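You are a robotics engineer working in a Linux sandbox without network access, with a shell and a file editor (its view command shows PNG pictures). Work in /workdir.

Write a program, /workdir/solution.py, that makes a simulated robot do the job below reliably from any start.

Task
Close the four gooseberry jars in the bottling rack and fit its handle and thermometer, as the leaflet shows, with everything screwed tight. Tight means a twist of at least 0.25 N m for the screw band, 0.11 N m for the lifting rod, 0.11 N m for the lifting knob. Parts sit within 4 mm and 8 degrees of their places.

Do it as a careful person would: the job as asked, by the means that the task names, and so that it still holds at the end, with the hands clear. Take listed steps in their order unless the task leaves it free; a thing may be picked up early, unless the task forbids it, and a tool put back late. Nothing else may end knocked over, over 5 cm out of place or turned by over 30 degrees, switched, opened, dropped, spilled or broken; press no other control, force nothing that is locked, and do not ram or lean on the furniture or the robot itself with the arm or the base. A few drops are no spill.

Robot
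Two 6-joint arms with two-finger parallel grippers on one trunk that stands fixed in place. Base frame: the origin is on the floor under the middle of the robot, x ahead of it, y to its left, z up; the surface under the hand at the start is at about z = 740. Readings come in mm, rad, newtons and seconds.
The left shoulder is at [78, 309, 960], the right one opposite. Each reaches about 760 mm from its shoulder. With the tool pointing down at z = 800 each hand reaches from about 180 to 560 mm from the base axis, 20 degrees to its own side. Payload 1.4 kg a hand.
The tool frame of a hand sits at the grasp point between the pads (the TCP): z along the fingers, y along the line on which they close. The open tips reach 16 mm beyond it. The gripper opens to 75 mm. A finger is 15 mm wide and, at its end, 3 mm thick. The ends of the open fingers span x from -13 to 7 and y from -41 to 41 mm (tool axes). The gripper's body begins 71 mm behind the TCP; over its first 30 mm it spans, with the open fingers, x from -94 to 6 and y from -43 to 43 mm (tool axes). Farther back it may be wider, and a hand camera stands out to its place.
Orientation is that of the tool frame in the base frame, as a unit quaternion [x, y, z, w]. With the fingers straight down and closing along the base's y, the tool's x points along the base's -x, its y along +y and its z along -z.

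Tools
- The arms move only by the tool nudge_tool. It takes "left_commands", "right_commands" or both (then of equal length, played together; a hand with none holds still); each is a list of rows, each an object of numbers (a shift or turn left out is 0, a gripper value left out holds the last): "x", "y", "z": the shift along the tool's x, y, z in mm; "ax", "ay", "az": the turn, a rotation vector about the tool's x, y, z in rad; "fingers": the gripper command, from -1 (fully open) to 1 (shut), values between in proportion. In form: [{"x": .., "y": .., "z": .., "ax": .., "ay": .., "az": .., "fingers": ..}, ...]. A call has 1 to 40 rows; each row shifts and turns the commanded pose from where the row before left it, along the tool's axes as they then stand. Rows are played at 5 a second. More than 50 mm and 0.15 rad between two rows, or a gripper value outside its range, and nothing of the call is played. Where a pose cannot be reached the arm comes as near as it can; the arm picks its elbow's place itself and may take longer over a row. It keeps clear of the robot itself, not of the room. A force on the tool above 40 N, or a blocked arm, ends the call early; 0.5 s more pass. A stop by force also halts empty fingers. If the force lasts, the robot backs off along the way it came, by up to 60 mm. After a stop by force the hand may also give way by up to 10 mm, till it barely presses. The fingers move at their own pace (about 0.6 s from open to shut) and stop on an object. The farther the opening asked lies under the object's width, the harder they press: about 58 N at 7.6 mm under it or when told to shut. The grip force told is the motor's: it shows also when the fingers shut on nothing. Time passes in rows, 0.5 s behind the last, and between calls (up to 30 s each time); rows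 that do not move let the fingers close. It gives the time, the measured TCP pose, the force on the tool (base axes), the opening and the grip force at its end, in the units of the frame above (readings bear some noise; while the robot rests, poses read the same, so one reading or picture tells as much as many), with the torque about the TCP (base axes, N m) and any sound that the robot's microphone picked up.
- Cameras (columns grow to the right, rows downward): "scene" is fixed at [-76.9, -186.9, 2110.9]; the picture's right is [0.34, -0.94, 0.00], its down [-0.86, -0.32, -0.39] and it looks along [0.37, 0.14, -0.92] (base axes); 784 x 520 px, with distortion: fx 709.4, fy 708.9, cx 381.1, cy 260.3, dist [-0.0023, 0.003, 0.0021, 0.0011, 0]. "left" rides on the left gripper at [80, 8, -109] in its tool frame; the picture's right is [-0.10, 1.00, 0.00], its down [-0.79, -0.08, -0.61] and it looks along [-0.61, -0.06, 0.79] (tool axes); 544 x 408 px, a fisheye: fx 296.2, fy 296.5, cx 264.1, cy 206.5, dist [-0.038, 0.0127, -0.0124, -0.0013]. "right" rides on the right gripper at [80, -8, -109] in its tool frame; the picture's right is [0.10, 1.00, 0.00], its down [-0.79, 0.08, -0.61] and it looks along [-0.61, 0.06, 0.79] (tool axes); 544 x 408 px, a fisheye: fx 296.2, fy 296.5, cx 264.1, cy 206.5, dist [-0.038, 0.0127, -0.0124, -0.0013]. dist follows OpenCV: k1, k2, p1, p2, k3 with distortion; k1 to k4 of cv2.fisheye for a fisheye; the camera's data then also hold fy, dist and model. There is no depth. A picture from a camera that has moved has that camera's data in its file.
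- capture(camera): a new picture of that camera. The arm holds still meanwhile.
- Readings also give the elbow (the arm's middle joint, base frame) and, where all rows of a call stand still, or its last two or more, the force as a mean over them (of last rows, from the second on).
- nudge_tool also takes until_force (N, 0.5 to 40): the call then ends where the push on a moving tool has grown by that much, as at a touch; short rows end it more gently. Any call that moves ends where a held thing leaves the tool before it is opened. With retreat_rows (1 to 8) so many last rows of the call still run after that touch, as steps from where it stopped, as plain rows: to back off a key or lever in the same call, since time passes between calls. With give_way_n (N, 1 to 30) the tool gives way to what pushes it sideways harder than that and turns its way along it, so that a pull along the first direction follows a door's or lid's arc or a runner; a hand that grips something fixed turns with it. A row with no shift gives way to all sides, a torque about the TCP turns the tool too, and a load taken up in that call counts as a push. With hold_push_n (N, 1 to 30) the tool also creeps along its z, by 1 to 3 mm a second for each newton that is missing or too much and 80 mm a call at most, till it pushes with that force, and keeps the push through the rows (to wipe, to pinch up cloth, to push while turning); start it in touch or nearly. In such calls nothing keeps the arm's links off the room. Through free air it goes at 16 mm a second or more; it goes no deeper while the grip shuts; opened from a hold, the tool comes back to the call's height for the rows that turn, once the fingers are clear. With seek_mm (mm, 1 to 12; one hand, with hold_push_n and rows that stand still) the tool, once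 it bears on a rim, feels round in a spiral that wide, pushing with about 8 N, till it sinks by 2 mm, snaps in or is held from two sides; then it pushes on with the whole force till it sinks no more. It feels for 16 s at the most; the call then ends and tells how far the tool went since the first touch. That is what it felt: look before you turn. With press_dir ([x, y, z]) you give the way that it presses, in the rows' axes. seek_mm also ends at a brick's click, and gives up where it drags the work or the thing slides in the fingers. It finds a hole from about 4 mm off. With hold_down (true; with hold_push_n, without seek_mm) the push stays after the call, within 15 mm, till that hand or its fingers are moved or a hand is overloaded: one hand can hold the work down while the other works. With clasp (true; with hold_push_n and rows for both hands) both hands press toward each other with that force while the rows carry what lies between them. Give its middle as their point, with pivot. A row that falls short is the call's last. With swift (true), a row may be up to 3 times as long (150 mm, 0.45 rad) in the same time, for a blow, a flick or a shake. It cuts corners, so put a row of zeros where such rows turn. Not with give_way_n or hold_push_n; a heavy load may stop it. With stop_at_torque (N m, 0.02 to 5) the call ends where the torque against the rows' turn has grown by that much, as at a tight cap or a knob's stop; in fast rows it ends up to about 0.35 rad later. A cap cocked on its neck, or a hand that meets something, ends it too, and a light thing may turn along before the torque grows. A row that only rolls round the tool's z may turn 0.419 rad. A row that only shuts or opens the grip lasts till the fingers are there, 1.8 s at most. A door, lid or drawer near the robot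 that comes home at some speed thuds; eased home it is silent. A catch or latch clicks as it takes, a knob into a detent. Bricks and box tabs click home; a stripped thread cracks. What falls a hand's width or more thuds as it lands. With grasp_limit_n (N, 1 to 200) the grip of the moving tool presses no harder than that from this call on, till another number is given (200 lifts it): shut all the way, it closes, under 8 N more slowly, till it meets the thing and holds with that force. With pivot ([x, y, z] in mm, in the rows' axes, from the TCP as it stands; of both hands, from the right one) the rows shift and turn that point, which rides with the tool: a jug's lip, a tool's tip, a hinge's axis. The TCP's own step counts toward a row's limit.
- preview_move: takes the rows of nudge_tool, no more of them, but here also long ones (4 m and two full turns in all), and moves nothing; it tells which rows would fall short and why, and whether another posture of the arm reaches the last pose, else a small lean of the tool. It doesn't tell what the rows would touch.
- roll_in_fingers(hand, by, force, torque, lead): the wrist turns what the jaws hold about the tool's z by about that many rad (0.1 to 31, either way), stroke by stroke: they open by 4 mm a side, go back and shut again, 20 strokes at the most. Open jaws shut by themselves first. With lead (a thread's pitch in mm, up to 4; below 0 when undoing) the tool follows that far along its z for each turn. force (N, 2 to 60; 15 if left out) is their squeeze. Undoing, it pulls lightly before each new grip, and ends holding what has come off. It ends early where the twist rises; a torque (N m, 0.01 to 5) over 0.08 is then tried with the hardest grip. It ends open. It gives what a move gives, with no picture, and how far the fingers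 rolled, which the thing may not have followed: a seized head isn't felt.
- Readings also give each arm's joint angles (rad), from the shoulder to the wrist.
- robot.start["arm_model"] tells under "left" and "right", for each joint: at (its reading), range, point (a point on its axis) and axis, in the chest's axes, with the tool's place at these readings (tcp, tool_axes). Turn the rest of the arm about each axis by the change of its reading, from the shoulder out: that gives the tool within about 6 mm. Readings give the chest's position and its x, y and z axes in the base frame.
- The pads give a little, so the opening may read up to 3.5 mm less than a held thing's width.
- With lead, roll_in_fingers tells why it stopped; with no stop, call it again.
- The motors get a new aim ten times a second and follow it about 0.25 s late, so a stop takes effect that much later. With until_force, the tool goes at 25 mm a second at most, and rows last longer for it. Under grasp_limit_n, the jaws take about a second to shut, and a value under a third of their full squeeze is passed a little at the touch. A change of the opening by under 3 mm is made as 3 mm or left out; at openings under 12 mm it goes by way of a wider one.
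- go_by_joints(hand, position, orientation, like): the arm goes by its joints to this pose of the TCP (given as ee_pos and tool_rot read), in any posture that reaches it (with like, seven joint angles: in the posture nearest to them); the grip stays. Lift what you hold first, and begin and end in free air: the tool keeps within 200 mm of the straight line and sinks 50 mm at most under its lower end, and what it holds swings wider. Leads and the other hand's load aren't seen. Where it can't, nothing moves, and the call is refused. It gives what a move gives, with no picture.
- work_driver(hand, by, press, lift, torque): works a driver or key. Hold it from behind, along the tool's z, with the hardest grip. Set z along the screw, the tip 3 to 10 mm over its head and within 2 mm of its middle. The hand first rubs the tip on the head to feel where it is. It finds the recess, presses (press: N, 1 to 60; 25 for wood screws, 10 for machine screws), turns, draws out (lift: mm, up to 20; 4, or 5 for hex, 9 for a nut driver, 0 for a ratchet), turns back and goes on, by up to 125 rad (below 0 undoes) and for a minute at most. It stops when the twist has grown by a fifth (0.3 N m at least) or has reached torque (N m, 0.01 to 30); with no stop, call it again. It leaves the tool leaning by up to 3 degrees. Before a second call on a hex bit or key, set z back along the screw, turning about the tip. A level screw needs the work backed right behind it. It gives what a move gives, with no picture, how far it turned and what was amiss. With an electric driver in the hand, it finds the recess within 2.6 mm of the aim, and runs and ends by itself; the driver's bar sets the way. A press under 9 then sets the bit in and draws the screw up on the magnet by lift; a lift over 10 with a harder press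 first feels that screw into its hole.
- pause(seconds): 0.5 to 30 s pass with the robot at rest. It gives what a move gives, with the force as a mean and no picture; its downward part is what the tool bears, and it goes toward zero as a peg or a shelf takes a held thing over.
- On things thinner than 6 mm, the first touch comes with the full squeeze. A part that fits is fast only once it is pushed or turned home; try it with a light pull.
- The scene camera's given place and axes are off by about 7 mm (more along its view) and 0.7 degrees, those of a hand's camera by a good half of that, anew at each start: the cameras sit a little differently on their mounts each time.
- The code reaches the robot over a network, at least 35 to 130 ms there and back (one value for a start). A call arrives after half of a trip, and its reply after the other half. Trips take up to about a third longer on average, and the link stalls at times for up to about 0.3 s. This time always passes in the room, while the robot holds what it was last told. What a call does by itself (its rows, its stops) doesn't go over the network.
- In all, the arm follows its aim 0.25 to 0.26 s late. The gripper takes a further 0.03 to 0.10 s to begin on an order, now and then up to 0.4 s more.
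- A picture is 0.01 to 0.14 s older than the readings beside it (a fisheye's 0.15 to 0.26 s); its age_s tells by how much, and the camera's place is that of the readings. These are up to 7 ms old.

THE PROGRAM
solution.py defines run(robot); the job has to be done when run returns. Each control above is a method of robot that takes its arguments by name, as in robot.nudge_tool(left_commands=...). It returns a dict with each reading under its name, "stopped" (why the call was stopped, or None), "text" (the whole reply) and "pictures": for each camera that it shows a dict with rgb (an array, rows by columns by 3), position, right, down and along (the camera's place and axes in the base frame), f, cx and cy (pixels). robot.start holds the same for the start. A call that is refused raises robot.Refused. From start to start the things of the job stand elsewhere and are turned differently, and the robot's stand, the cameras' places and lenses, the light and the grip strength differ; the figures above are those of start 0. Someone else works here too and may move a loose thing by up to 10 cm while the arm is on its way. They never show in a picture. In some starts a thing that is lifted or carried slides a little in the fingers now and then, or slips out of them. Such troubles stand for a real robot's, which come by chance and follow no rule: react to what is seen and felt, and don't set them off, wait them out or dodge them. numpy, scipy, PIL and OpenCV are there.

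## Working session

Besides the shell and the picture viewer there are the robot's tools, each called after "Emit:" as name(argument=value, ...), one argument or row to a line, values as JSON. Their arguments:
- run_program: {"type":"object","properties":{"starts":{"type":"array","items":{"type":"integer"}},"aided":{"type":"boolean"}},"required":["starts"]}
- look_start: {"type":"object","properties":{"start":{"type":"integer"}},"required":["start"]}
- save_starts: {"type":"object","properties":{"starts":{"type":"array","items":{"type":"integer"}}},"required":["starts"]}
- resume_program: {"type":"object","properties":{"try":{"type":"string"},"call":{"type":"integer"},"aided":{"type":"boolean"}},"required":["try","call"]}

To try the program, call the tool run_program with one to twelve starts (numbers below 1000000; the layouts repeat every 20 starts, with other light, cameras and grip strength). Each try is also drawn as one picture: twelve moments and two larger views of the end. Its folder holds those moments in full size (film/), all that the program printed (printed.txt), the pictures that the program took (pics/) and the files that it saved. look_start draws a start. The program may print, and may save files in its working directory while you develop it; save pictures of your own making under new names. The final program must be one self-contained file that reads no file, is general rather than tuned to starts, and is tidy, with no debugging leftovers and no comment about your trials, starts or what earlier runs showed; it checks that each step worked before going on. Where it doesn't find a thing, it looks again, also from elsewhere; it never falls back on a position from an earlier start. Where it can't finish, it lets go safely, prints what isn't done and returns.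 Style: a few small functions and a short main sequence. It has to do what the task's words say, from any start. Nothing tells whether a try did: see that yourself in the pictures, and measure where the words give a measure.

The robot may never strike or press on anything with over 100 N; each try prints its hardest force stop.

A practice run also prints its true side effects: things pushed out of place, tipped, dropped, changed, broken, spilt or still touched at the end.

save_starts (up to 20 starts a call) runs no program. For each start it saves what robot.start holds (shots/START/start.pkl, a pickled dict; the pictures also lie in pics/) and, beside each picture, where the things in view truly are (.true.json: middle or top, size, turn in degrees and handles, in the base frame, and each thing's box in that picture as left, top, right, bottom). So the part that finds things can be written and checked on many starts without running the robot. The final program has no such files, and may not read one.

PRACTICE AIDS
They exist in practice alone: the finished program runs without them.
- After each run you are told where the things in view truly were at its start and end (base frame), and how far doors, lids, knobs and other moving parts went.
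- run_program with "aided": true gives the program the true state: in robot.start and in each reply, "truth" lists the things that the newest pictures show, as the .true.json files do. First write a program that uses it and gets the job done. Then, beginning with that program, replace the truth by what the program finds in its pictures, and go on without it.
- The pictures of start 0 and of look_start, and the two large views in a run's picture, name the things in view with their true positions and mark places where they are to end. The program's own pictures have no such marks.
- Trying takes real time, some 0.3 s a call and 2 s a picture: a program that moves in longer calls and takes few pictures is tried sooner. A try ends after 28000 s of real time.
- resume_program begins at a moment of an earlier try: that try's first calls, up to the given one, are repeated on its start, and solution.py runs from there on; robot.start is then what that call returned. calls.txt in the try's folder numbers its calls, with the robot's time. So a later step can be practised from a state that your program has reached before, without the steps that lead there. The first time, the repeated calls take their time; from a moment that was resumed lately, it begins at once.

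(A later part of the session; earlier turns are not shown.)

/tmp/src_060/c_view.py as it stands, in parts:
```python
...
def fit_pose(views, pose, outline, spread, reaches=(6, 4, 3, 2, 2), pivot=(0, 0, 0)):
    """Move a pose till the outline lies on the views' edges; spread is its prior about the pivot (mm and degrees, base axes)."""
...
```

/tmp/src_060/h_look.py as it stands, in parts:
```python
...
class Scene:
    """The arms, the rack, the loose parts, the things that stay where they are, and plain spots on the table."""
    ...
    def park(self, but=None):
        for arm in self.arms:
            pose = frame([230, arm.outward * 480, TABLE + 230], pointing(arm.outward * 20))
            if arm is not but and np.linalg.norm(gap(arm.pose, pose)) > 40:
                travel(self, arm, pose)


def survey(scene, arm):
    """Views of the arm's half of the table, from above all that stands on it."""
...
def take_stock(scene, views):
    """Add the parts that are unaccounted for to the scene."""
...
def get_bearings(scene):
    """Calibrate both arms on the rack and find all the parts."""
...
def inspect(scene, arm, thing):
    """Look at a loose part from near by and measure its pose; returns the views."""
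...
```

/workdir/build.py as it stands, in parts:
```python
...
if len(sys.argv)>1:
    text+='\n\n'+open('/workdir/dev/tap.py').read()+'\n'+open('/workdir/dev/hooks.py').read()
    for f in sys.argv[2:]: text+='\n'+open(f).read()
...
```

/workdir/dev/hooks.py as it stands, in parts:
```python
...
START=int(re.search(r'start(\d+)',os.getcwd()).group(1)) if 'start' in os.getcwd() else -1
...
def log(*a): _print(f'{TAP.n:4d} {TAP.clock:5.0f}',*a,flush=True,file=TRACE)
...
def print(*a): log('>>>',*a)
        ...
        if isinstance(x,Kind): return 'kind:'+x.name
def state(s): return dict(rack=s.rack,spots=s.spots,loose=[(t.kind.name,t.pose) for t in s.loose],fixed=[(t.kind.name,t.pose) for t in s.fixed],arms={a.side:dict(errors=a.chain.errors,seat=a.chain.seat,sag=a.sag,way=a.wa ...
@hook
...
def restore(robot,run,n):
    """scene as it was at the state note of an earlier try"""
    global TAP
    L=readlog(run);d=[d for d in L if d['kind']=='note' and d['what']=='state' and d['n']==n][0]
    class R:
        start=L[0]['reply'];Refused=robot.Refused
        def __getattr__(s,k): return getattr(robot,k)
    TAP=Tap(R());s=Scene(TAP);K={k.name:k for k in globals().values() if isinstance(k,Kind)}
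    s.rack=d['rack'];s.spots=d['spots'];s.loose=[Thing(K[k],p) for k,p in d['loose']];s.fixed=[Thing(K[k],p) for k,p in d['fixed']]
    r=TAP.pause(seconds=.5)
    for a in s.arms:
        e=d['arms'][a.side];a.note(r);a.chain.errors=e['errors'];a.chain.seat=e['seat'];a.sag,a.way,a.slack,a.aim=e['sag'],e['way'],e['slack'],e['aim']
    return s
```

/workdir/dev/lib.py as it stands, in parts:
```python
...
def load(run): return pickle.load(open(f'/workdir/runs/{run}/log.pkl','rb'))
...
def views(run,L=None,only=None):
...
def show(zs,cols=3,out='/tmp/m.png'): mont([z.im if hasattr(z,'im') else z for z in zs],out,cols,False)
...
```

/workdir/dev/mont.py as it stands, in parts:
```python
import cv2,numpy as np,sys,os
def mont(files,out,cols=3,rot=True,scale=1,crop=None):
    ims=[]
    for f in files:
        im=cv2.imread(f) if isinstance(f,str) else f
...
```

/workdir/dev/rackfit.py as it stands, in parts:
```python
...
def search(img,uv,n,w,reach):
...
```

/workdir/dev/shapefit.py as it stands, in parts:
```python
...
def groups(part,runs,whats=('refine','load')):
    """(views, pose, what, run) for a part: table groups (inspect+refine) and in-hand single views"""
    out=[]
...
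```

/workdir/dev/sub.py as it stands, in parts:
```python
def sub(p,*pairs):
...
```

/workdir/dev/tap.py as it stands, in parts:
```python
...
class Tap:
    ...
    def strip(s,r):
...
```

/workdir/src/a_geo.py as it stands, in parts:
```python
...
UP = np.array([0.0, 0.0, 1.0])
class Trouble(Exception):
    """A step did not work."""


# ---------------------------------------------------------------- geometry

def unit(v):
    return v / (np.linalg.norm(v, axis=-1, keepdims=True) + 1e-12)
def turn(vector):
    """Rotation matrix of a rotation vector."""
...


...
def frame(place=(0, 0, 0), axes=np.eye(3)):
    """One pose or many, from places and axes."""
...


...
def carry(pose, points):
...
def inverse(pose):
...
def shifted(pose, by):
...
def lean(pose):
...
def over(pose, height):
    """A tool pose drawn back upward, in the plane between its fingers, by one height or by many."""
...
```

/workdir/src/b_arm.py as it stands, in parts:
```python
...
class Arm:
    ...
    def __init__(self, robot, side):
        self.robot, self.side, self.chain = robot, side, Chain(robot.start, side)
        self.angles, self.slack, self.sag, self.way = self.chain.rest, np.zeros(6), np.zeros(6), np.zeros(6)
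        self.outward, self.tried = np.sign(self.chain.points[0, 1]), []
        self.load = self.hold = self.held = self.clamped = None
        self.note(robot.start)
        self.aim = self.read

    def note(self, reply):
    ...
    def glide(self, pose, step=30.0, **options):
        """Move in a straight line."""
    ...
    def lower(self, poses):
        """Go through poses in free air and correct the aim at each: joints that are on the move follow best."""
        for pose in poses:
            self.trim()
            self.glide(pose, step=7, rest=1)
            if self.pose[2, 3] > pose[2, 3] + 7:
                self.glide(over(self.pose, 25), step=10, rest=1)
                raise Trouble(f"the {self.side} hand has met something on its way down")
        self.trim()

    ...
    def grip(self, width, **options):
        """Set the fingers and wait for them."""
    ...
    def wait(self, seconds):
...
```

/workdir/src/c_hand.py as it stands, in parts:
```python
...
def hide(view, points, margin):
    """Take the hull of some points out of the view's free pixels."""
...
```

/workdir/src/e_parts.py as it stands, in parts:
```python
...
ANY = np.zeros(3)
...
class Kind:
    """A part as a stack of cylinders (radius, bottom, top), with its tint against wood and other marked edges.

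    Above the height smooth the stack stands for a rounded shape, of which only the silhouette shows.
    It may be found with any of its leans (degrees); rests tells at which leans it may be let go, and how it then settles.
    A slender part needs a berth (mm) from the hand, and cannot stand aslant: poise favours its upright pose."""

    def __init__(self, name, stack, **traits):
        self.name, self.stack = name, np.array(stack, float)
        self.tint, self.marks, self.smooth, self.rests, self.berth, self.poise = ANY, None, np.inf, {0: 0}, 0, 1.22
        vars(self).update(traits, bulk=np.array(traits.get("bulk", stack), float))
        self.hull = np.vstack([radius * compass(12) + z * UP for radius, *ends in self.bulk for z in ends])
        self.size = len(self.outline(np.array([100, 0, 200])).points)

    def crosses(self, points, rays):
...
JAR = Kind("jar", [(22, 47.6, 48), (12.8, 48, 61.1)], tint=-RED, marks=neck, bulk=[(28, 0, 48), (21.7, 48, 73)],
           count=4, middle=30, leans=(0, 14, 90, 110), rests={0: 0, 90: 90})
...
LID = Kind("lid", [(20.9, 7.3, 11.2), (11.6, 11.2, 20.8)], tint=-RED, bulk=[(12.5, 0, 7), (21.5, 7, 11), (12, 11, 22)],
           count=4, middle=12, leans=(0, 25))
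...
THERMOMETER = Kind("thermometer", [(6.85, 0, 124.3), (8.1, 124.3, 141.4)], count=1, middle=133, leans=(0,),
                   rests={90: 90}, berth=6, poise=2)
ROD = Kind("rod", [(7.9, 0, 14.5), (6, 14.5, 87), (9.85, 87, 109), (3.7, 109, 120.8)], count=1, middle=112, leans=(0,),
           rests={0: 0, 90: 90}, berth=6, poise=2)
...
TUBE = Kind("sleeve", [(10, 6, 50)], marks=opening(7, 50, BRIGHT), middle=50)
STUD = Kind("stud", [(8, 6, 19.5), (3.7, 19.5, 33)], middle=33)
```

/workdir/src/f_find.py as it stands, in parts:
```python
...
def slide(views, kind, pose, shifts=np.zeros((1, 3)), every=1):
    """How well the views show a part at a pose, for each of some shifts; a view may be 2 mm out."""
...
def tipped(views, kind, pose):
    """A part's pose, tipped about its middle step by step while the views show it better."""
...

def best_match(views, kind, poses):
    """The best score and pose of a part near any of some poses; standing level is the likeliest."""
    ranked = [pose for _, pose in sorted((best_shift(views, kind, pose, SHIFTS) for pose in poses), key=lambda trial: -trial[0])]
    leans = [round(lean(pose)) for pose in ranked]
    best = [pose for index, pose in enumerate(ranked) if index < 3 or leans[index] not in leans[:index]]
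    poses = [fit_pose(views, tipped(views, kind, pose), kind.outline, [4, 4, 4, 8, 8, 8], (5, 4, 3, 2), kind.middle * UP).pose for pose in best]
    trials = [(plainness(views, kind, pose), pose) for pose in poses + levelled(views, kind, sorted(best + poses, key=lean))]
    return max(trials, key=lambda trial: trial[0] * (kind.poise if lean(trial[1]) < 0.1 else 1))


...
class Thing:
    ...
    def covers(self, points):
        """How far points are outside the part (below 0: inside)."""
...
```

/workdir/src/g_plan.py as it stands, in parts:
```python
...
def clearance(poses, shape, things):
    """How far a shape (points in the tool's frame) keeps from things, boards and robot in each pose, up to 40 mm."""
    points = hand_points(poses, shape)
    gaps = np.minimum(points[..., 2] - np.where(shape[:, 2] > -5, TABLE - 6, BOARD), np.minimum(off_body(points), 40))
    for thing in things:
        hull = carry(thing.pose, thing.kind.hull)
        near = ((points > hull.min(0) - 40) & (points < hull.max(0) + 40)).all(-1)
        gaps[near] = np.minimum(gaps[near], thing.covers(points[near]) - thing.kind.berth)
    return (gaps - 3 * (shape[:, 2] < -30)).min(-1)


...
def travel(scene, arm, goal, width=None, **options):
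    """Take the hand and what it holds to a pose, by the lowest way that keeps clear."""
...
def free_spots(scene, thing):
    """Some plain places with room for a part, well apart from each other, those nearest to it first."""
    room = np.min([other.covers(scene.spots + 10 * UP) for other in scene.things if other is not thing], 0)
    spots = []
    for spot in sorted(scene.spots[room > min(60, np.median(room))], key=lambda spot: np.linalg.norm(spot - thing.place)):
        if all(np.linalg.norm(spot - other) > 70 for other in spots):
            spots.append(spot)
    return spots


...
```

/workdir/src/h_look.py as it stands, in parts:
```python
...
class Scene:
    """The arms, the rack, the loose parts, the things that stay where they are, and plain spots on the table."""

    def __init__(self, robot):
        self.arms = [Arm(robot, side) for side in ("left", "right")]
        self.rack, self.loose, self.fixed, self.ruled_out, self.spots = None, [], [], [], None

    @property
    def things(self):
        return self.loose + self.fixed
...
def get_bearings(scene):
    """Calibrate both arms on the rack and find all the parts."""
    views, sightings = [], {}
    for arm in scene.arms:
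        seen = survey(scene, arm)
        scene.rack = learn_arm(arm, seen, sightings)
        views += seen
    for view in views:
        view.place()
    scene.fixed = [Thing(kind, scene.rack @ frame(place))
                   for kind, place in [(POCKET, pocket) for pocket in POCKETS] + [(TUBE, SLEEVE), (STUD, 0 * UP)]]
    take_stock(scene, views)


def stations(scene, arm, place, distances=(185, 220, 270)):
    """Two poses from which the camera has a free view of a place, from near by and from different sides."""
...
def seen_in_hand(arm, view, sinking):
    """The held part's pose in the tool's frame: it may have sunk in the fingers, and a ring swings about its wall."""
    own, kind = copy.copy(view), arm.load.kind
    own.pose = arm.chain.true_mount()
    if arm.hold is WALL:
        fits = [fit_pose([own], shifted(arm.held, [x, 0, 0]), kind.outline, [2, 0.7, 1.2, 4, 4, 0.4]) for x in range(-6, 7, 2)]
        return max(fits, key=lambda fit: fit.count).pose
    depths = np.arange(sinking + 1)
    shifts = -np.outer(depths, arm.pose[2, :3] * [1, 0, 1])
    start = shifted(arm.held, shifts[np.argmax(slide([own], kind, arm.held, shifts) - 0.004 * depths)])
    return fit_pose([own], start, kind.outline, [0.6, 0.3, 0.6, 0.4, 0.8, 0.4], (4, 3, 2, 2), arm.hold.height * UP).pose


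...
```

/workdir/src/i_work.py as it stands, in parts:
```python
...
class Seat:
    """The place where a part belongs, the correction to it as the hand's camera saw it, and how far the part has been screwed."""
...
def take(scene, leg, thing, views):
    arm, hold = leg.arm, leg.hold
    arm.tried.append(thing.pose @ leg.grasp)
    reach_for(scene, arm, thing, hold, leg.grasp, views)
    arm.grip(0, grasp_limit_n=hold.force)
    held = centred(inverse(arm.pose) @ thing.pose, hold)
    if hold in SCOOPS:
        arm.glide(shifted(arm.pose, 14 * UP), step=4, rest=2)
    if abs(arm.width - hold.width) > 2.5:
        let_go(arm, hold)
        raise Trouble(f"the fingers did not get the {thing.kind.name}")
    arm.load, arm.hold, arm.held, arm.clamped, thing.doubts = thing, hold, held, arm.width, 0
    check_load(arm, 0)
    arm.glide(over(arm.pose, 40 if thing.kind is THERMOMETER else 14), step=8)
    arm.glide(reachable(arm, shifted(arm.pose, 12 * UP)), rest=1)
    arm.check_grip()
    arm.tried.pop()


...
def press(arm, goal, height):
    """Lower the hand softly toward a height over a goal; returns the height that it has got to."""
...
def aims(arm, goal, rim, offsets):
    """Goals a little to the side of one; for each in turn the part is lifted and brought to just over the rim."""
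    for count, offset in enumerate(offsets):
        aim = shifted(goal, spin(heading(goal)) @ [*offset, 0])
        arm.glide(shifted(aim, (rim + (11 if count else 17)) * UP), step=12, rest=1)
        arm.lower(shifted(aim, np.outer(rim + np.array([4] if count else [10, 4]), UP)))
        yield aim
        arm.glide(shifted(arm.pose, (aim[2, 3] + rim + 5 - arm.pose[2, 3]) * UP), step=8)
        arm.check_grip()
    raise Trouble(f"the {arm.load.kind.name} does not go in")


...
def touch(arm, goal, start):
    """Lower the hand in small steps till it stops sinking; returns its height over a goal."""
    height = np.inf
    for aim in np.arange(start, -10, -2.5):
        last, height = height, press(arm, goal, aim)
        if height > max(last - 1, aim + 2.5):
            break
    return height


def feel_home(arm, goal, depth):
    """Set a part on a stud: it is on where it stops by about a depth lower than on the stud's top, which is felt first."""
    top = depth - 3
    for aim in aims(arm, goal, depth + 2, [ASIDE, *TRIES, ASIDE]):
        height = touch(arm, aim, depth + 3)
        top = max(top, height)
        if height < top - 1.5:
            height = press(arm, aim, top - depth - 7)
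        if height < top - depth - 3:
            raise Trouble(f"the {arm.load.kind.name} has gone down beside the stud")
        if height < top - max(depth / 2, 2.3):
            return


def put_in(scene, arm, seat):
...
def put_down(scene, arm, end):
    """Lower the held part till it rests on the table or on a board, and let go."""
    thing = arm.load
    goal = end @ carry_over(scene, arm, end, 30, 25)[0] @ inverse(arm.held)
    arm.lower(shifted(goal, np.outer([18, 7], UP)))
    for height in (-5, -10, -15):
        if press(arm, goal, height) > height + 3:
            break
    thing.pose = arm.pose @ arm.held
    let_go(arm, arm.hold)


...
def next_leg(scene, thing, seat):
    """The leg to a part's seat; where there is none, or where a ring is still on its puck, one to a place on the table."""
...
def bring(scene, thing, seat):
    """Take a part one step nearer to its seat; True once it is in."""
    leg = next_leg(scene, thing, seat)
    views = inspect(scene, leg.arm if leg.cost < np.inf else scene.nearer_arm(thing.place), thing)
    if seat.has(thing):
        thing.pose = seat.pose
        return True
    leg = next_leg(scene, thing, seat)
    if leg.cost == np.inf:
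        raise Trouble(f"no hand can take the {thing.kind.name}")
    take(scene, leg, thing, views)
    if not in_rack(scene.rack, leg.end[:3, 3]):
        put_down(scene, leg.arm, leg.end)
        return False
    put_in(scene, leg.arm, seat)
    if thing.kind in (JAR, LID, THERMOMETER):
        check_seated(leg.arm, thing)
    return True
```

```bash
cd /workdir; for r in runs/061_*; do echo "## $r"; awk '/TOUCH/{s=s" "$NF} /==/{s=""} /press/{match($0,/to \[[^]]*\]/); p=substr($0,RSTART+3,RLENGTH-3)} /load w/{l=$0} />>>|STOCK|RACK|!/{print substr($0,1,110), "|", s, p; s=""}' $r/trace.txt | tr -s ' ' | cut -c1-220; done
```

```text
## runs/061_start20
 108 222 >>> IN | 8.0 7.7 1.3 [ 0.3 -0.9 1.2]
 157 282 >>> IN | 5.8 -0.5 [ 0.1 0.7 -0.5]
 202 335 >>> IN | 8.1 1.6 [-0.4 0.7 1.6]
 246 386 >>> IN | 8.0 2.1 [-0.6 -0.1 1.7]
## runs/061_start21
 101 202 >>> IN | 7.5 1.2 [-0.2 -0.6 1. ]
 116 222 >>> the rod is not where it was | [ 0.2 -0.6 -1.3]
 120 227 >>> the rod is not where it was | [ 0.2 -0.6 -1.3]
 124 231 >>> the rod is not where it was | [ 0.2 -0.6 -1.3]
## runs/061_start22
 70 169 >>> the rod is not where it was | 
 74 173 >>> the rod is not where it was | 
 114 214 >>> IN | 9.8 8.7 8.0 [0. 0.4 3.1]
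 170 274 >>> IN | 7.7 7.6 9.4 5.6 [-0.8 0.4 1. ]
## runs/061_start23
 70 176 >>> the rod is not where it was | 
 104 217 >>> IN | 8.5 2.1 [-1.6 1. 1.7]
 172 292 >>> IN | 9.7 9.4 9.1 9.3 2.7 [-0.5 0.3 2.6]
 206 339 RACK found [-8.1 7.8 0. ][0. 0. 1.2] [np.float64(0.28), np.float64(0.98), np.float64(0.96), n | [ 0.7 0.3 -9.2]
 226 359 >>> IN | 7.6 1.1 [-0.2 0.8 0.7]
## runs/061_start26
 101 218 >>> IN | 6.6 0.1 [ 1.4 -0.6 0. ]
 149 273 >>> IN | 5.4 -0.9 [ 0.4 -0.1 -1.1]
 199 330 >>> IN | 5.2 -1.1 [ 1.5 -0.4 -1.1]
 247 385 >>> IN | 4.9 -1.7 [ 0.7 0.8 -1.7]
## runs/061_start27
 102 219 >>> IN | 6.3 -0.4 [ 0.2 0.5 -0.6]
 157 280 >>> IN | 6.6 6.1 -0.3 [ 0.9 -1.2 -0.7]
 191 324 RACK found [-82.8 42.3 0. ][ 0. 0. -5.] [np.float64(0.18), np.float64(0.83), np.float64(0.36) | [-1.2 0.2 -1.8]
 213 345 >>> IN | 5.1 -1.6 [ 0.3 0.8 -1.8]
 258 397 >>> IN | 6.5 0.4 [-0.1 0.3 0.3]
## runs/061_start28
 63 128 ! right None [] ["right hand out of reach, approached as far as the arm can: row 13 (row 13: the | 
 113 221 >>> IN | 9.2 7.8 9.1 3.6 [-1. 0.8 2.7]
 175 290 >>> IN | 12.8 12.7 12.7 12.8 6.6 [0.7 0. 6.4]
 224 343 >>> IN | 11.8 12.0 5.9 [ 0.3 -0.8 5.6]
 278 401 >>> the rod has gone down beside the stud | 5.4 9.5 -0.7 [ 2.4 0.3 -0.4]
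## runs/061_start30
 101 207 >>> IN | 7.3 1.0 [-0.5 -0.1 0.7]
 127 241 ! left stopped in row 5 (left hand): the held thing left the tool; the commanded pose is now the | [ 0.5 0.6 -0.2]
 127 241 >>> the left hand was stopped on its way | [ 0.5 0.6 -0.2]
 132 249 >>> the rod is not where it was | [ 0.5 0.6 -0.2]
 136 255 >>> the rod is not where it was | [ 0.5 0.6 -0.2]
## runs/061_start34
 107 212 >>> IN | 6.9 6.7 1.0 [ 1.1 -0.1 0.4]
 154 268 >>> IN | 7.5 0.7 [-0.6 0.6 0.4]
 169 291 >>> the rod is not where it was | [-0.9 0.2 1.9]
 173 297 >>> the rod is not where it was | [-0.9 0.2 1.9]
## runs/061_start53
 87 195 >>> the left hand has met something on its way down | 
 103 221 >>> the rod is not where it was | [ 4. -2.9 -8.4]
 107 226 >>> the rod is not where it was | [ 4. -2.9 -8.4]
 111 230 >>> the rod is not where it was | [ 4. -2.9 -8.4]
```

```bash
cd /workdir; t(){ echo "## $1"; awk -v a=$2 -v b=$3 '$1>=a&&$1<=b' runs/061_start$1/trace.txt | tr -s ' ' | cut -c1-170; }; t 53 60 107; t 21 101 116; t 34 154 169; t 22 60 80; t 23 66 76; t 30 101 132
```

```text
## 53
 66 135 rack [454.5 -54.4] -0.6 cpu 55 rin(408,143,0) rin(482,143,0) rin(333,143,0) rin(557,142,0) lid(408,217,0) lid(482,217,0) lid(497,384,0) lid(278,308,0) ban(487,-32
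 66 135 == rod 0
 71 175 inspect rod l [406.9 291.8 750.1] lean 0.0 yaw 0 moved [-0.3 -0.2 1.3] score 0.36 elbow 1.70 1.59 
 71 175 leg l hold 0 cost 0.8 to [454.5 -54.4 767. ]
 73 179 refine [-0.1 0.3 -0.1][ 0. -0. 0.] score 0.20 share 0.67 
 73 179 refine [-0.1 0.2 -0.1][ 0. -0. 0.] score 0.22 share 0.70 
 77 183 at l pitch 25 [ 0.8 -0.1 0.2][ 0.1 0.2 -0. ] F [ 1.1 -0.8 -0.2]
 79 185 load w 19.0 pad [ 1. 0.2 10.2] [0.2 0.2 0.3][ 0.2 -0.2 -0.1] share 0.73 
 83 190 load w 18.8 pad [ 1.2 0.3 10.4] [0.2 0.1 0.2][-0.2 0.1 0.1] share 0.47 
 83 190 rack [ 0.8 0.8 -0.8][0. 0. 0.2] share 0.99 count 104
 83 190 aim [455.5 -53.7 765.9] [ 1. 0.7 -1.1] share 0.99
 87 195 >>> the left hand has met something on its way down
 87 195 == rod 1
 90 200 load w 18.8 pad [ 4.9 0.3 19.2] [ 3.8 -0. 8.9][ 0.1 0.6 -0. ] share 0.50 
 93 203 press -5 from [0.2 0.1 9.4] to [ 0.5 0.5 -5.2] F [-2.8 1.6 -1.3] w 18.8
 94 205 press -10 from [ 0.5 0.5 -5.2] to [ 1.6 -1.1 -7.9] F [ 0.5 -0.6 0.3] w 18.8
 95 206 press -15 from [ 1.6 -1.1 -7.9] to [ 4. -2.9 -8.4] F [ 1. -1.1 2.3] w 18.8
 98 209 PUT DOWN rod [444.1 77.1 853.6] lean 1
 103 221 inspect FAIL rod [444.1 77.1 853.6] [0.0, array([451.7, 77.9, 750.5]), 3] 
 103 221 >>> the rod is not where it was
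 103 221 == rod 2
 107 226 inspect FAIL rod [444.1 77.1 853.6] [0.0, array([453.4, 81. , 755.6]), 8] 
 107 226 >>> the rod is not where it was
 107 226 == rod 3
## 21
 101 202 press -5 from [-0.2 -0.2 0.7] to [-0.2 -0.6 1. ] F [ 1. -2. 4.4] w 19.0
 101 202 >>> IN
 103 204 == rod 1
 106 210 load w 19.0 pad [-0.3 0.1 9.1] [ 0.1 -0.1 0. ][ 0.1 0.6 -0. ] share 0.64 
 109 214 press -5 from [ 0.4 -0.7 9.3] to [ 0.2 -0.6 -1.3] F [-6.4 1.1 -0.5] w 19.0
 112 218 PUT DOWN rod [560.2 219.4 860.7] lean 0
 116 222 inspect FAIL rod [560.2 219.4 860.7] [0.0, array([568.5, 220.5, 736.1]), 6] 
 116 222 >>> the rod is not where it was
 116 222 == rod 2
## 34
 154 268 press -6 from [-0.4 0.6 0.7] to [-0.6 0.6 0.4] F [2.8 0.8 3.3] w 18.6
 154 268 >>> IN
 156 270 == rod 2
 159 276 load w 18.6 pad [ 1. 0.1 12.1] [-0.1 0.1 0.1][-0. 0. 0.] share 0.74 
 162 281 press -5 from [-0.9 0.2 7.1] to [-0.9 0.2 1.9] F [-0.1 0.4 7.1] w 18.6
 165 284 PUT DOWN rod [ 339.1 -399.8 863.9] lean 0
 169 291 inspect FAIL rod [ 339.1 -399.8 863.9] [0.03, array([ 345.2, -398.7, 750.2]), 0] 
 169 291 >>> the rod is not where it was
 169 291 == rod 3
## 22
 66 131 rack [ 491.9 -178.2] -8.5 cpu 67 rin(459,-13,0) rin(384,-13,0) rin(534,-13,0) rin(609,-12,0) lid(459,62,0) lid(534,62,0) lid(529,223,0) lid(510,147,0) ban(624,-46
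 66 131 == rod 0
 70 169 inspect FAIL rod [457.8 136.2 862.2] [0.18, array([457.9, 133.4, 750.1]), 0] 
 70 169 >>> the rod is not where it was
 70 169 == rod 1
 74 173 inspect FAIL rod [457.8 136.2 862.2] [0.17, array([458.2, 135.8, 750.2]), 0] 
 74 173 >>> the rod is not where it was
 74 173 == rod 2
 78 178 inspect rod r [455.9 134.6 754.8] lean 1.2 yaw 0 moved [ 0.1 -3.1 4.6] score 0.32 elbow 1.19 1.04 
 78 178 leg r hold 0 cost 1.5 to [ 491.9 -178.2 767. ]
 80 180 refine [ 0.1 0.8 -0.6][-0.2 0. 0. ] score 0.16 share 0.57 
 80 180 refine [-0.1 0. -0.1][ 0. 0. -0.] score 0.16 share 0.63 
## 23
 66 139 rack [ 470.2 -125.7] -2.5 cpu 86 rin(410,35,0) rin(335,35,0) rin(485,34,0) rin(560,34,0) lid(411,110,0) lid(485,110,0) lid(599,103,0) lid(549,245,25) ban(390,-356
 66 139 == rod 0
 70 176 inspect FAIL rod [410.5 184.4 862. ] [0.18, array([408.7, 182.3, 750.2]), 0] 
 70 176 >>> the rod is not where it was
 70 176 == rod 1
 74 180 inspect rod r [408. 183.1 753.2] lean 1.0 yaw 0 moved [-0.5 -1.2 3.2] score 0.35 elbow 1.16 0.98 
 74 180 leg l hold 0 cost 1.5 to [ 470.2 -125.7 767. ]
## 30
 101 207 press -6 from [ 0.3 -0.6 1.1] to [-0.5 -0.1 0.7] F [ 2.6 -0.6 2.9] w 19.0
 101 207 >>> IN
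 103 209 == rod 1
 106 214 load w 19.0 pad [-0.7 -0.2 10. ] [-0.1 -0. 0.2][ 0.2 -0.2 -0.1] share 0.70 
 109 218 press -5 from [ 0.2 -0.2 7. ] to [ 0.5 0.6 -0.2] F [-1.7 -0.2 4.9] w 19.0
 112 222 PUT DOWN rod [340.5 280.6 861.8] lean 0
 116 228 inspect rod l [340.3 280.4 749.7] lean 0.0 yaw 0 moved [-0.2 -0.2 -0.1] score 0.32 elbow 1.98 1.82 
 116 228 leg l hold 0 cost 0.4 to [442.6 -23.8 767. ]
 118 232 refine [ 0.4 0.2 -0.1][-0. 0. 0.] score 0.21 share 0.63 
 118 232 refine [0.3 0.1 0.1][-0. 0. -0.] score 0.25 share 0.70 
 122 236 at l pitch 15 [-0.4 0.8 -0.8][0.1 0.3 0.1] F [ 1.9 -0.1 0.2]
 124 237 load w 19.0 pad [ 0.1 -0.2 10.1] [ 0.1 -0.2 0.1][ 0.4 0.2 -0.1] share 0.71 
 127 241 ! left stopped in row 5 (left hand): the held thing left the tool; the commanded pose is now the measured one [] [] [384.1 232. 920. ]
 127 241 >>> the left hand was stopped on its way
 127 241 == rod 2
 132 249 inspect FAIL rod [386.8 231.3 862.1] [0.0, array([385.2, 234.7, 736.3]), 7] 
 132 249 >>> the rod is not where it was
 132 249 == rod 3
```

```bash
cd /workdir; ls runs/061_start30/film | head -20; cat > /tmp/a.py <<'E'
from lib import *
Z=[]
for s in (30,21,53):
    V=views(f'061_start{s}')
    for v in V[-6:-4]: Z.append(np.ascontiguousarray(v.raw[...,::-1]))
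show(Z,2)
E
dev/py /tmp/a.py
```

```text
00_0s.png
01_12s.png
02_31s.png
03_47s.png
04_67s.png
05_79s.png
06_103s.png
07_125s.png
08_177s.png
09_199s.png
10_237s.png
11_255s.png
```

View /tmp/m.png

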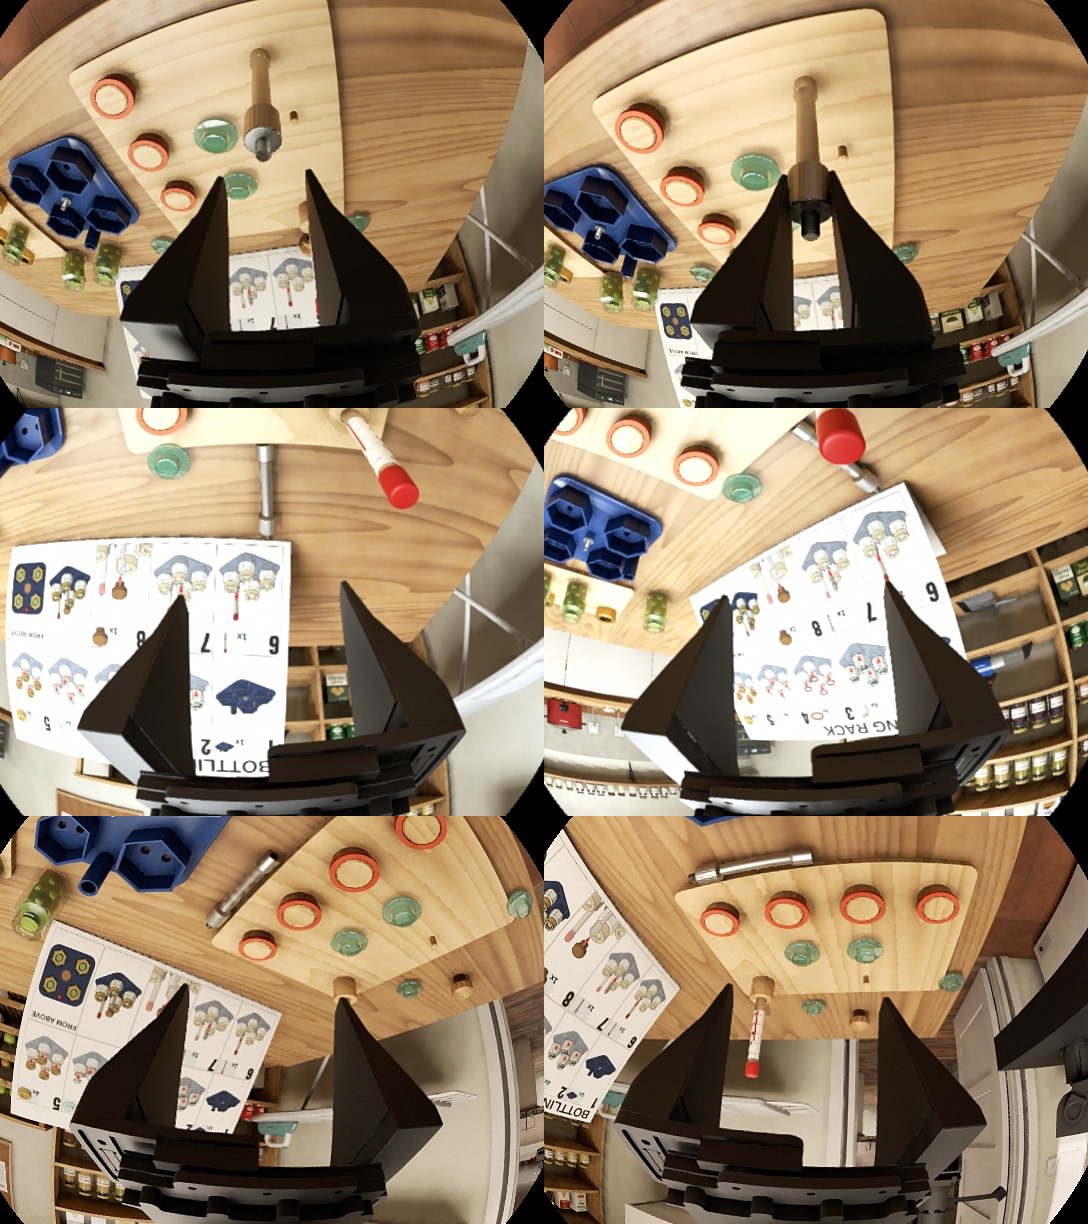

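```bash
cd /workdir
python - <<'E'
import glob,re
import numpy as np
for f in sorted(glob.glob('runs/05[4-9]_*/trace.txt')+glob.glob('runs/06*/trace.txt')):
    k='';last=None;rack=None;n=0
    for l in open(f):
        m=re.search(r'== (\w+)',l)
        if m:k=m.group(1)
        m=re.search(r' rack \[\s*([-\d.]+)\s+([-\d.]+)\s*\] ',l)
        if m and 'cpu' in l: rack=np.array(m.groups(),float)
        m=re.search(r'inspect \w+ \w \[([^]]*)\]',l)
        if m: last=np.array(m.group(1).split(),float);n+=1
        if 'left the tool' in l:
            p=np.array(re.findall(r'\[([^]]*)\]',l)[-1].split(),float)
            print(f[5:16],k,'take',n,re.search(r'row \d+',l).group(0),'from origin',int(np.hypot(*(p-last)[:2])),'to rack',int(np.hypot(*(p[:2]-rack))),'z',int(p[2]))
        if 'load lost' in l or 'has slipped' in l: print(f[5:16],k,'take',n,l[11:50].strip())
E
```

```text
054_start41 ring take 5 row 8 from origin 72 to rack 186 z 794
054_start53 jar take 4 row 6 from origin 30 to rack 133 z 897
054_start53 jar take 6 row 6 from origin 2 to rack 189 z 906
054_start53 jar take 6 load lost w 0.0
054_start53 jar take 6 >>> Trying again: the jar has slipped.
059_start27 ring take 12 row 4 from origin 24 to rack 217 z 787
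059_start30 ring take 9 row 2 from origin 31 to rack 201 z 793
059_start30 ring take 9 >>> Trying again: the ring has slipped.
059_start30 knob take 28 row 5 from origin 52 to rack 449 z 862
059_start30 knob take 28 load lost w 0.7
059_start30 knob take 28 >>> Trying again: the knob has slipped.
059_start31 jar take 3 row 8 from origin 128 to rack 64 z 878
059_start31 jar take 3 load lost w 0.0
059_start31 jar take 3 >>> Trying again: the jar has slipped.
059_start53 ring take 12 row 2 from origin 29 to rack 245 z 794
059_start53 ring take 12 >>> Trying again: the ring has slipped.
060_start20 jar take 2 row 8 from origin 75 to rack 336 z 884
060_start20 ring take 12 row 2 from origin 32 to rack 193 z 798
060_start20 ring take 12 >>> Trying again: the ring has slipped.
060_start21 ring take 9 row 2 from origin 28 to rack 220 z 799
060_start21 ring take 9 >>> Trying again: the ring has slipped.
060_start32 ring take 10 row 1 from origin 102 to rack 87 z 820
060_start32 lid take 18 row 7 from origin 185 to rack 203 z 855
060_start39 jar take 1 row 9 from origin 113 to rack 75 z 839
060_start53 jar take 1 row 8 from origin 137 to rack 104 z 836
060_start53 lid take 16 row 7 from origin 81 to rack 193 z 866
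061_start30 rod take 2 row 5 from origin 65 to rack 262 z 920
```

```bash
cd /workdir; t(){ echo "## $1"; awk -v a=$2 -v b=$3 '$1>=a&&$1<=b' runs/061_start$1/trace.txt | tr -s ' ' | cut -c1-150; }; t 28 236 280; t 22 136 170 | grep -v refine
```

```text
## 28
 236 358 PUT DOWN rod [299.4 -79.6 859.7] lean 0
 240 364 inspect rod r [300.7 -78.4 740.4] lean 0.0 yaw 0 moved [ 1.3 1.2 -7.3] score 0.28 elbow 1.75 1.75 
 240 364 leg r hold 0 cost 0.0 to [431.7 -98.4 767. ]
 242 368 refine [0.2 0.4 0.9][-0. 0. 0.] score 0.14 share 0.53 
 242 368 refine [0.2 0.3 0. ][0. 0. 0.] score 0.15 share 0.47 
 246 372 at r pitch 5 [-0.3 -0.8 -0.7][-0.1 0.1 0.2] F [-0.2 -0.4 0.4]
 248 373 load w 18.7 pad [-0.5 -0. 9.3] [-0.2 -0. -0.2][-0.1 0.5 0. ] share 0.71 
 252 378 load w 18.7 pad [-0.6 -0.1 9.3] [-0.1 -0. -0. ][-0. -0. 0.] share 0.73 
 252 378 rack [-1.9 -1. 0.2][ 0. 0. -0.] share 0.89 count 108
 252 378 aim [429.7 -99.4 767.4] [-2. -1. 0.4] share 0.88
 256 382 press 9 from [-0.3 -0.2 11.7] to [ 0.2 -0.2 8.6] F [3.1 1.3 0.2] w 18.7
 257 383 press 6 from [ 0.2 -0.2 8.6] to [ 0.3 -0.1 5.9] F [ 1.3 0.2 -0.1] w 18.7
 258 384 press 4 from [ 0.3 -0.1 5.9] to [ 0.3 -0.1 5.8] F [ 0.3 -0.4 0.9] w 18.7
 259 385 press 2 from [ 0.3 -0.1 5.8] to [ 0.1 -0.2 5.4] F [1.7 0.7 3.2] w 18.7
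 260 385 TOUCH 5.4
 264 389 press 9 from [-0. -1.7 10.6] to [ 0.3 -1.5 10.1] F [-0.8 -0.7 -1.4] w 18.7
 265 390 press 6 from [ 0.3 -1.5 10.1] to [0.6 0.3 9.5] F [-0.4 -0.3 -2.6] w 18.7
 266 390 TOUCH 9.5
 270 394 press 9 from [ 1.8 1.4 15.2] to [ 0.2 0.6 10.4] F [ 1. 1. -0.5] w 18.7
 271 394 press 6 from [ 0.2 0.6 10.4] to [0.2 0.7 7.2] F [-1. -0.7 -1.1] w 18.7
 272 395 press 4 from [0.2 0.7 7.2] to [0.3 0.7 6.3] F [ 0.5 -0.3 -0.7] w 18.7
 273 397 press 2 from [0.3 0.7 6.3] to [0.6 0.9 4.3] F [-0.2 -0.3 0. ] w 18.7
 274 398 press -1 from [0.6 0.9 4.3] to [0.5 0.7 1.4] F [ 0.1 -0.2 -1.1] w 18.7
 275 399 press -4 from [0.5 0.7 1.4] to [ 1.9 1.2 -0.5] F [-0.1 -1. 0. ] w 18.7
 276 400 press -6 from [ 1.9 1.2 -0.5] to [ 1.9 1.3 -0.7] F [-0.4 -0.2 0.8] w 18.7
 277 400 TOUCH -0.7
 278 401 press -4 from [ 2.6 1.1 -0.3] to [ 2.4 0.3 -0.4] F [4.6 2.9 2. ] w 18.7
 278 401 >>> the rod has gone down beside the stud
## 22
 137 244 load w 18.6 pad [ 1. -0.1 10.2] [-0.4 -0.1 -0.2][-0.5 0.3 0.1] share 0.51 
 141 248 load w 18.6 pad [ 0.8 -0.2 10.1] [-0.2 -0.1 -0.1][ 0. 0. -0.] share 0.71 
 141 248 rack [-1.8 -1.8 0.3][ 0. 0. -0.2] share 0.85 count 101
 141 248 aim [ 490. -180.1 767.6] [-1.8 -1.9 0.6] share 0.87
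 145 253 press 9 from [-0.1 -0.3 13.6] to [ 0.2 -0. 8.2] F [-3.7 -1.7 -2.1] w 18.6
 146 254 press 6 from [ 0.2 -0. 8.2] to [-0.1 -0.1 7.9] F [-0.9 -0.3 -1. ] w 18.6
 147 255 press 4 from [-0.1 -0.1 7.9] to [-0.1 -0.1 7.7] F [0.8 0.9 2.9] w 18.6
 148 255 TOUCH 7.7
 152 259 press 9 from [ 0.9 0.3 12.8] to [-0.6 -1. 7.9] F [ 1.1 0.8 -1.1] w 18.6
 153 260 press 6 from [-0.6 -1. 7.9] to [ 0. -0.8 7.6] F [1.3 0.9 0.8] w 18.6
 154 261 press 4 from [ 0. -0.8 7.6] to [ 0.1 -0.8 7.6] F [1.3 0.2 1.7] w 18.6
 155 261 TOUCH 7.6
 159 264 press 9 from [ 0.3 0.3 12.1] to [-0.4 0.2 10. ] F [-0.1 0.1 -0.9] w 18.6
 160 266 press 6 from [-0.4 0.2 10. ] to [0.8 0.6 9.4] F [-0.3 0.2 -1.3] w 18.6
 161 266 TOUCH 9.4
 165 270 press 9 from [ 0.6 -0.9 12. ] to [ 0.1 -0.5 9.7] F [ 0. -1.2 -1.2] w 18.6
 166 270 press 6 from [ 0.1 -0.5 9.7] to [-0.2 0.1 7.2] F [-2.7 -1.8 -1.4] w 18.6
 167 272 press 4 from [-0.2 0.1 7.2] to [-0.6 0.3 5.7] F [ 0.5 -1. -0.4] w 18.6
 168 273 press 2 from [-0.6 0.3 5.7] to [-0.6 0.3 5.6] F [-0.9 -1.4 0.3] w 18.6
 169 273 TOUCH 5.6
 170 274 press -4 from [-0.8 0.4 5.4] to [-0.8 0.4 1. ] F [2. 0.1 3.7] w 18.6
 170 274 >>> IN
```

```bash
cd /workdir; python - <<'E'
import glob,re
import numpy as np
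lags=[]
for f in sorted(glob.glob('runs/061*/trace.txt')):
    seq=[]
    for l in open(f):
        m=re.search(r'press (\S+) from \[([^]]*)\] to \[([^]]*)\]',l)
        if m: seq.append((float(m.group(2).split()[2]),float(m.group(3).split()[2])))
        if 'TOUCH' in l:
            z=[s[1] for s in seq];aim=9-2.5*np.arange(len(z))
            lags+=[round(a-b,1) for a,b in zip(z,aim) if a>z[-1]+.8]
        if 'TOUCH' in l or 'aim' in l or '>>>' in l: seq=[]
print(np.sort(lags)[-25:],len(lags),np.mean(lags),np.std(lags))
E
for r in runs/059_* runs/060_*; do awk -v r=$r '/== knob/{f=1} f&&/stroke /{exit} f&&/aim/{s=""} f&&/press/{match($0,/to \[[^]]*\]/); n=split(substr($0,RSTART+4,RLENGTH-5),a," "); s=s" "a[3]} END{if(s)print r, s}' $r/trace.txt | tr -s ' ' | cut -c1-200; done
```

```text
[1.1 1.2 1.2 1.2 1.2 1.3 1.3 1.4 1.4 1.6 1.7 1.7 1.8 1.8 1.9 2.  2.2 2.2
 2.3 2.3 2.4 2.4 2.6 2.7 2.8] 100 0.2779999999999999 1.2643243254798195
runs/059_start20 4.9 1.1
runs/059_start22 5.6 1.8
runs/059_start26 5.6 4.4 1.1
runs/059_start27 5.1 4. 0.7
runs/059_start30 5.3 4.9 3.9 4.9 5.2 5. 3.7 4.9 5.3 4.4 2.9
runs/059_start31 6. 4.8 1.4
runs/059_start35 5.4 0.9
runs/059_start36 2.7 -0.7
runs/059_start53 6.9 5. 7.1 3.7
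runs/060_start20 4.3 3.8 0.7
runs/060_start21 6.9 6.5 2.4
runs/060_start23 5.6 4.8 1.2
runs/060_start32 6.3 4.8 1.6
runs/060_start37 5.9 1.6
runs/060_start39 5.7 1.7
```

```bash
cd /workdir; cat > /tmp/a.py <<'E'
from sub import *
sub('src/a_geo.py','''    """A step did not work."""
''','''    """A step did not work."""


class Blocked(Trouble):
    """The hand, or what it holds, did not get down to where it should."""
''')
sub('src/b_arm.py','raise Trouble(f"the {self.side} hand has met','raise Blocked(f"the {self.side} hand has met',
'self.load = self.hold = self.held = self.clamped = None','self.load = self.hold = self.held = self.clamped = self.unsure = None')
sub('src/e_parts.py','''
    A slender part needs a berth (mm) from the hand, and cannot stand aslant: poise favours its upright pose."""''','''
    A slender part either stands upright or lies, and is easily knocked over."""''',
'self.rests, self.berth, self.poise = ANY, None, np.inf, {0: 0}, 0, 1.22','self.rests, self.slender = ANY, None, np.inf, {0: 0}, False',
'berth=6, poise=2','slender=True')
sub('src/g_plan.py','thing.kind.berth','6 * thing.kind.slender',
'''    room = np.min([other.covers(scene.spots + 10 * UP) for other in scene.things if other is not thing], 0)
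    spots = []
    for spot in sorted(scene.spots[room > min(60, np.median(room))], key''','''    plain, spots = scene.flats if thing.kind.slender else scene.spots, []
    room = np.min([other.covers(plain + 10 * UP) for other in scene.things if other is not thing], 0)
    for spot in sorted(plain[room >= min(60, np.median(room))], key''')
sub('src/f_find.py','(kind.poise if lean','(1.22 if lean',
'''    poses = [fit_pose(views, tipped(views, kind, pose), kind.outline, [4, 4, 4, 8, 8, 8], (5, 4, 3, 2), kind.middle * UP).pose for pose in best]
''','''    poses = [fitted(views, kind, pose) for pose in best]
''','''def best_match''','''def fitted(views, kind, pose):
    """A part's pose, fitted from a rough one."""
    if kind.slender and lean(pose) < 35:
        pose, tilt = shifted(frame(carry(pose, kind.middle * UP)), -kind.middle * UP), 0.01
    else:
        pose, tilt = tipped(views, kind, pose), 8
    return fit_pose(views, pose, kind.outline, [4, 4, 4, tilt, tilt, tilt], (5, 4, 3, 2), kind.middle * UP).pose


def best_match''')
sub('src/h_look.py','''and plain spots on the table."""''','''and free spots on the table:
    those that look plain, and those known to be flat because a part stood level there."""''',
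'''self.ruled_out, self.spots = None, [], [], [], None''','''self.ruled_out, self.spots, self.flats = None, [], [], [], None, None''',
'''(STUD, 0 * UP)]]
    take_stock(scene, views)
''','''(STUD, 0 * UP)]]
    take_stock(scene, views)
    flats = [thing.pose[:3, 3] for thing in scene.loose if thing.kind in (JAR, LID) and lean(thing.pose) < 0.1]
    scene.flats = np.array(flats) if flats else scene.spots
''',
'''it may have sunk in the fingers, and a ring swings about its wall."""''','''it may have sunk or swung in the fingers, and a ring swings about its wall."""''',
'''    start = shifted(arm.held, shifts[np.argmax(slide([own], kind, arm.held, shifts) - 0.004 * depths)])
''','''    pad = frame(carry(arm.held, arm.hold.height * UP))
    swings = np.arange(-8, 9, 2) if kind.slender and arm.unsure else np.zeros(1)
    poses = [pad @ frame(axes=turn([0, np.radians(swing), 0])) @ inverse(pad) @ arm.held for swing in swings]
    scores = np.array([slide([own], kind, pose, shifts) for pose in poses]) - 0.004 * (depths + np.abs(swings)[:, None])
    start = shifted(poses[scores.max(1).argmax()], shifts[scores.max(0).argmax()])
''','''    thing.pose = arm.pose @ arm.held
    hide(''','''    thing.pose, arm.unsure = arm.pose @ arm.held, False
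    hide(''')
sub('src/i_work.py','''arm.clamped, thing.doubts = thing, hold, held, arm.width, 0''','''arm.clamped, arm.unsure, thing.doubts = thing, hold, held, arm.width, True, 0''',
'raise Trouble(f"the {arm.load.kind.name} does not go in")','raise Blocked(f"the {arm.load.kind.name} does not go in")',
'aim + 2.5):','aim + 4):',
'''            height = press(arm, aim, top - depth - 7)
        if height < top - depth - 3:
            raise Trouble(''','''            height = press(arm, aim, top - depth - 8)
        if height < top - depth - 4.5:
            arm.glide(shifted(arm.pose, 25 * UP), step=8)
            raise Blocked(''','top - max(depth / 2, 2.3)','top - depth + 2.1','np.arange(start, -10, -2.5)','np.arange(start, -12, -2.5)',
'''    put_in(scene, leg.arm, seat)
''','''    try:
        put_in(scene, leg.arm, seat)
    except Blocked:
        leg.arm.unsure = True
        put_in(scene, leg.arm, seat)
''')
sub('dev/hooks.py',"spots=s.spots,","spots=s.spots,flats=s.flats,","s.spots=d['spots'];","s.spots=d['spots'];s.flats=d.get('flats',d['spots']);")
E
dev/py /tmp/a.py; grep -n "def table_grid" -A 6 src/*.py
cat > /tmp/droptest.py <<'E'
# lays the rod and the thermometer on the table, then surveys
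def run(robot):
    global TAP
    TAP=Tap(robot);s=Scene(TAP);get_bearings(s);rng=np.random.default_rng(START)
    for K,B in((ROD,STUD),(THERMOMETER,TUBE)):
        base=[t for t in s.fixed if t.kind is B][0];t=[t for t in s.loose if t.kind is K][0];seat=Seat(K,base)
        try:
            leg=next_leg(s,t,seat);V=inspect(s,leg.arm,t);leg=next_leg(s,t,seat);take(s,leg,t,V);arm=leg.arm
            share=rng.uniform(.1,.55);p=shifted(arm.pose,(seat.pose[:3,3]-t.pose[:3,3])*[share,share,0]+40*UP)
            travel(s,arm,p,rest=1);arm.grip(40);arm.wait(2);arm.load=None;log('DROPPED',K.name,arm.pose[:3,3]);s.loose.remove(t)
        except Trouble as e: log('>>>',e)
    note('state',part='drop',**state(s))
    V=[v for arm in s.arms for v in survey(s,arm)];note('survey',views=[v.n for v in V]);s.park()
E
python build.py dev /tmp/droptest.py
```

```text
src/d_rack.py:55:def table_grid(step, height, near=(450, 0), half=(300, 650)):
src/d_rack.py-56-    x, y = np.meshgrid(*(np.arange(c - h, c + h + 1e-6, step) for c, h in zip(near[:2], half)), indexing="ij")
src/d_rack.py-57-    return np.stack([x, y, np.full(x.shape, float(height))], -1)
src/d_rack.py-58-
src/d_rack.py-59-
src/d_rack.py-60-def disc_mean(image, radius):
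src/d_rack.py-61-    kernel = np.float32(np.hypot(*np.ogrid[-int(radius):int(radius) + 1, -int(radius):int(radius) + 1]) <= radius)
2156 lines
```

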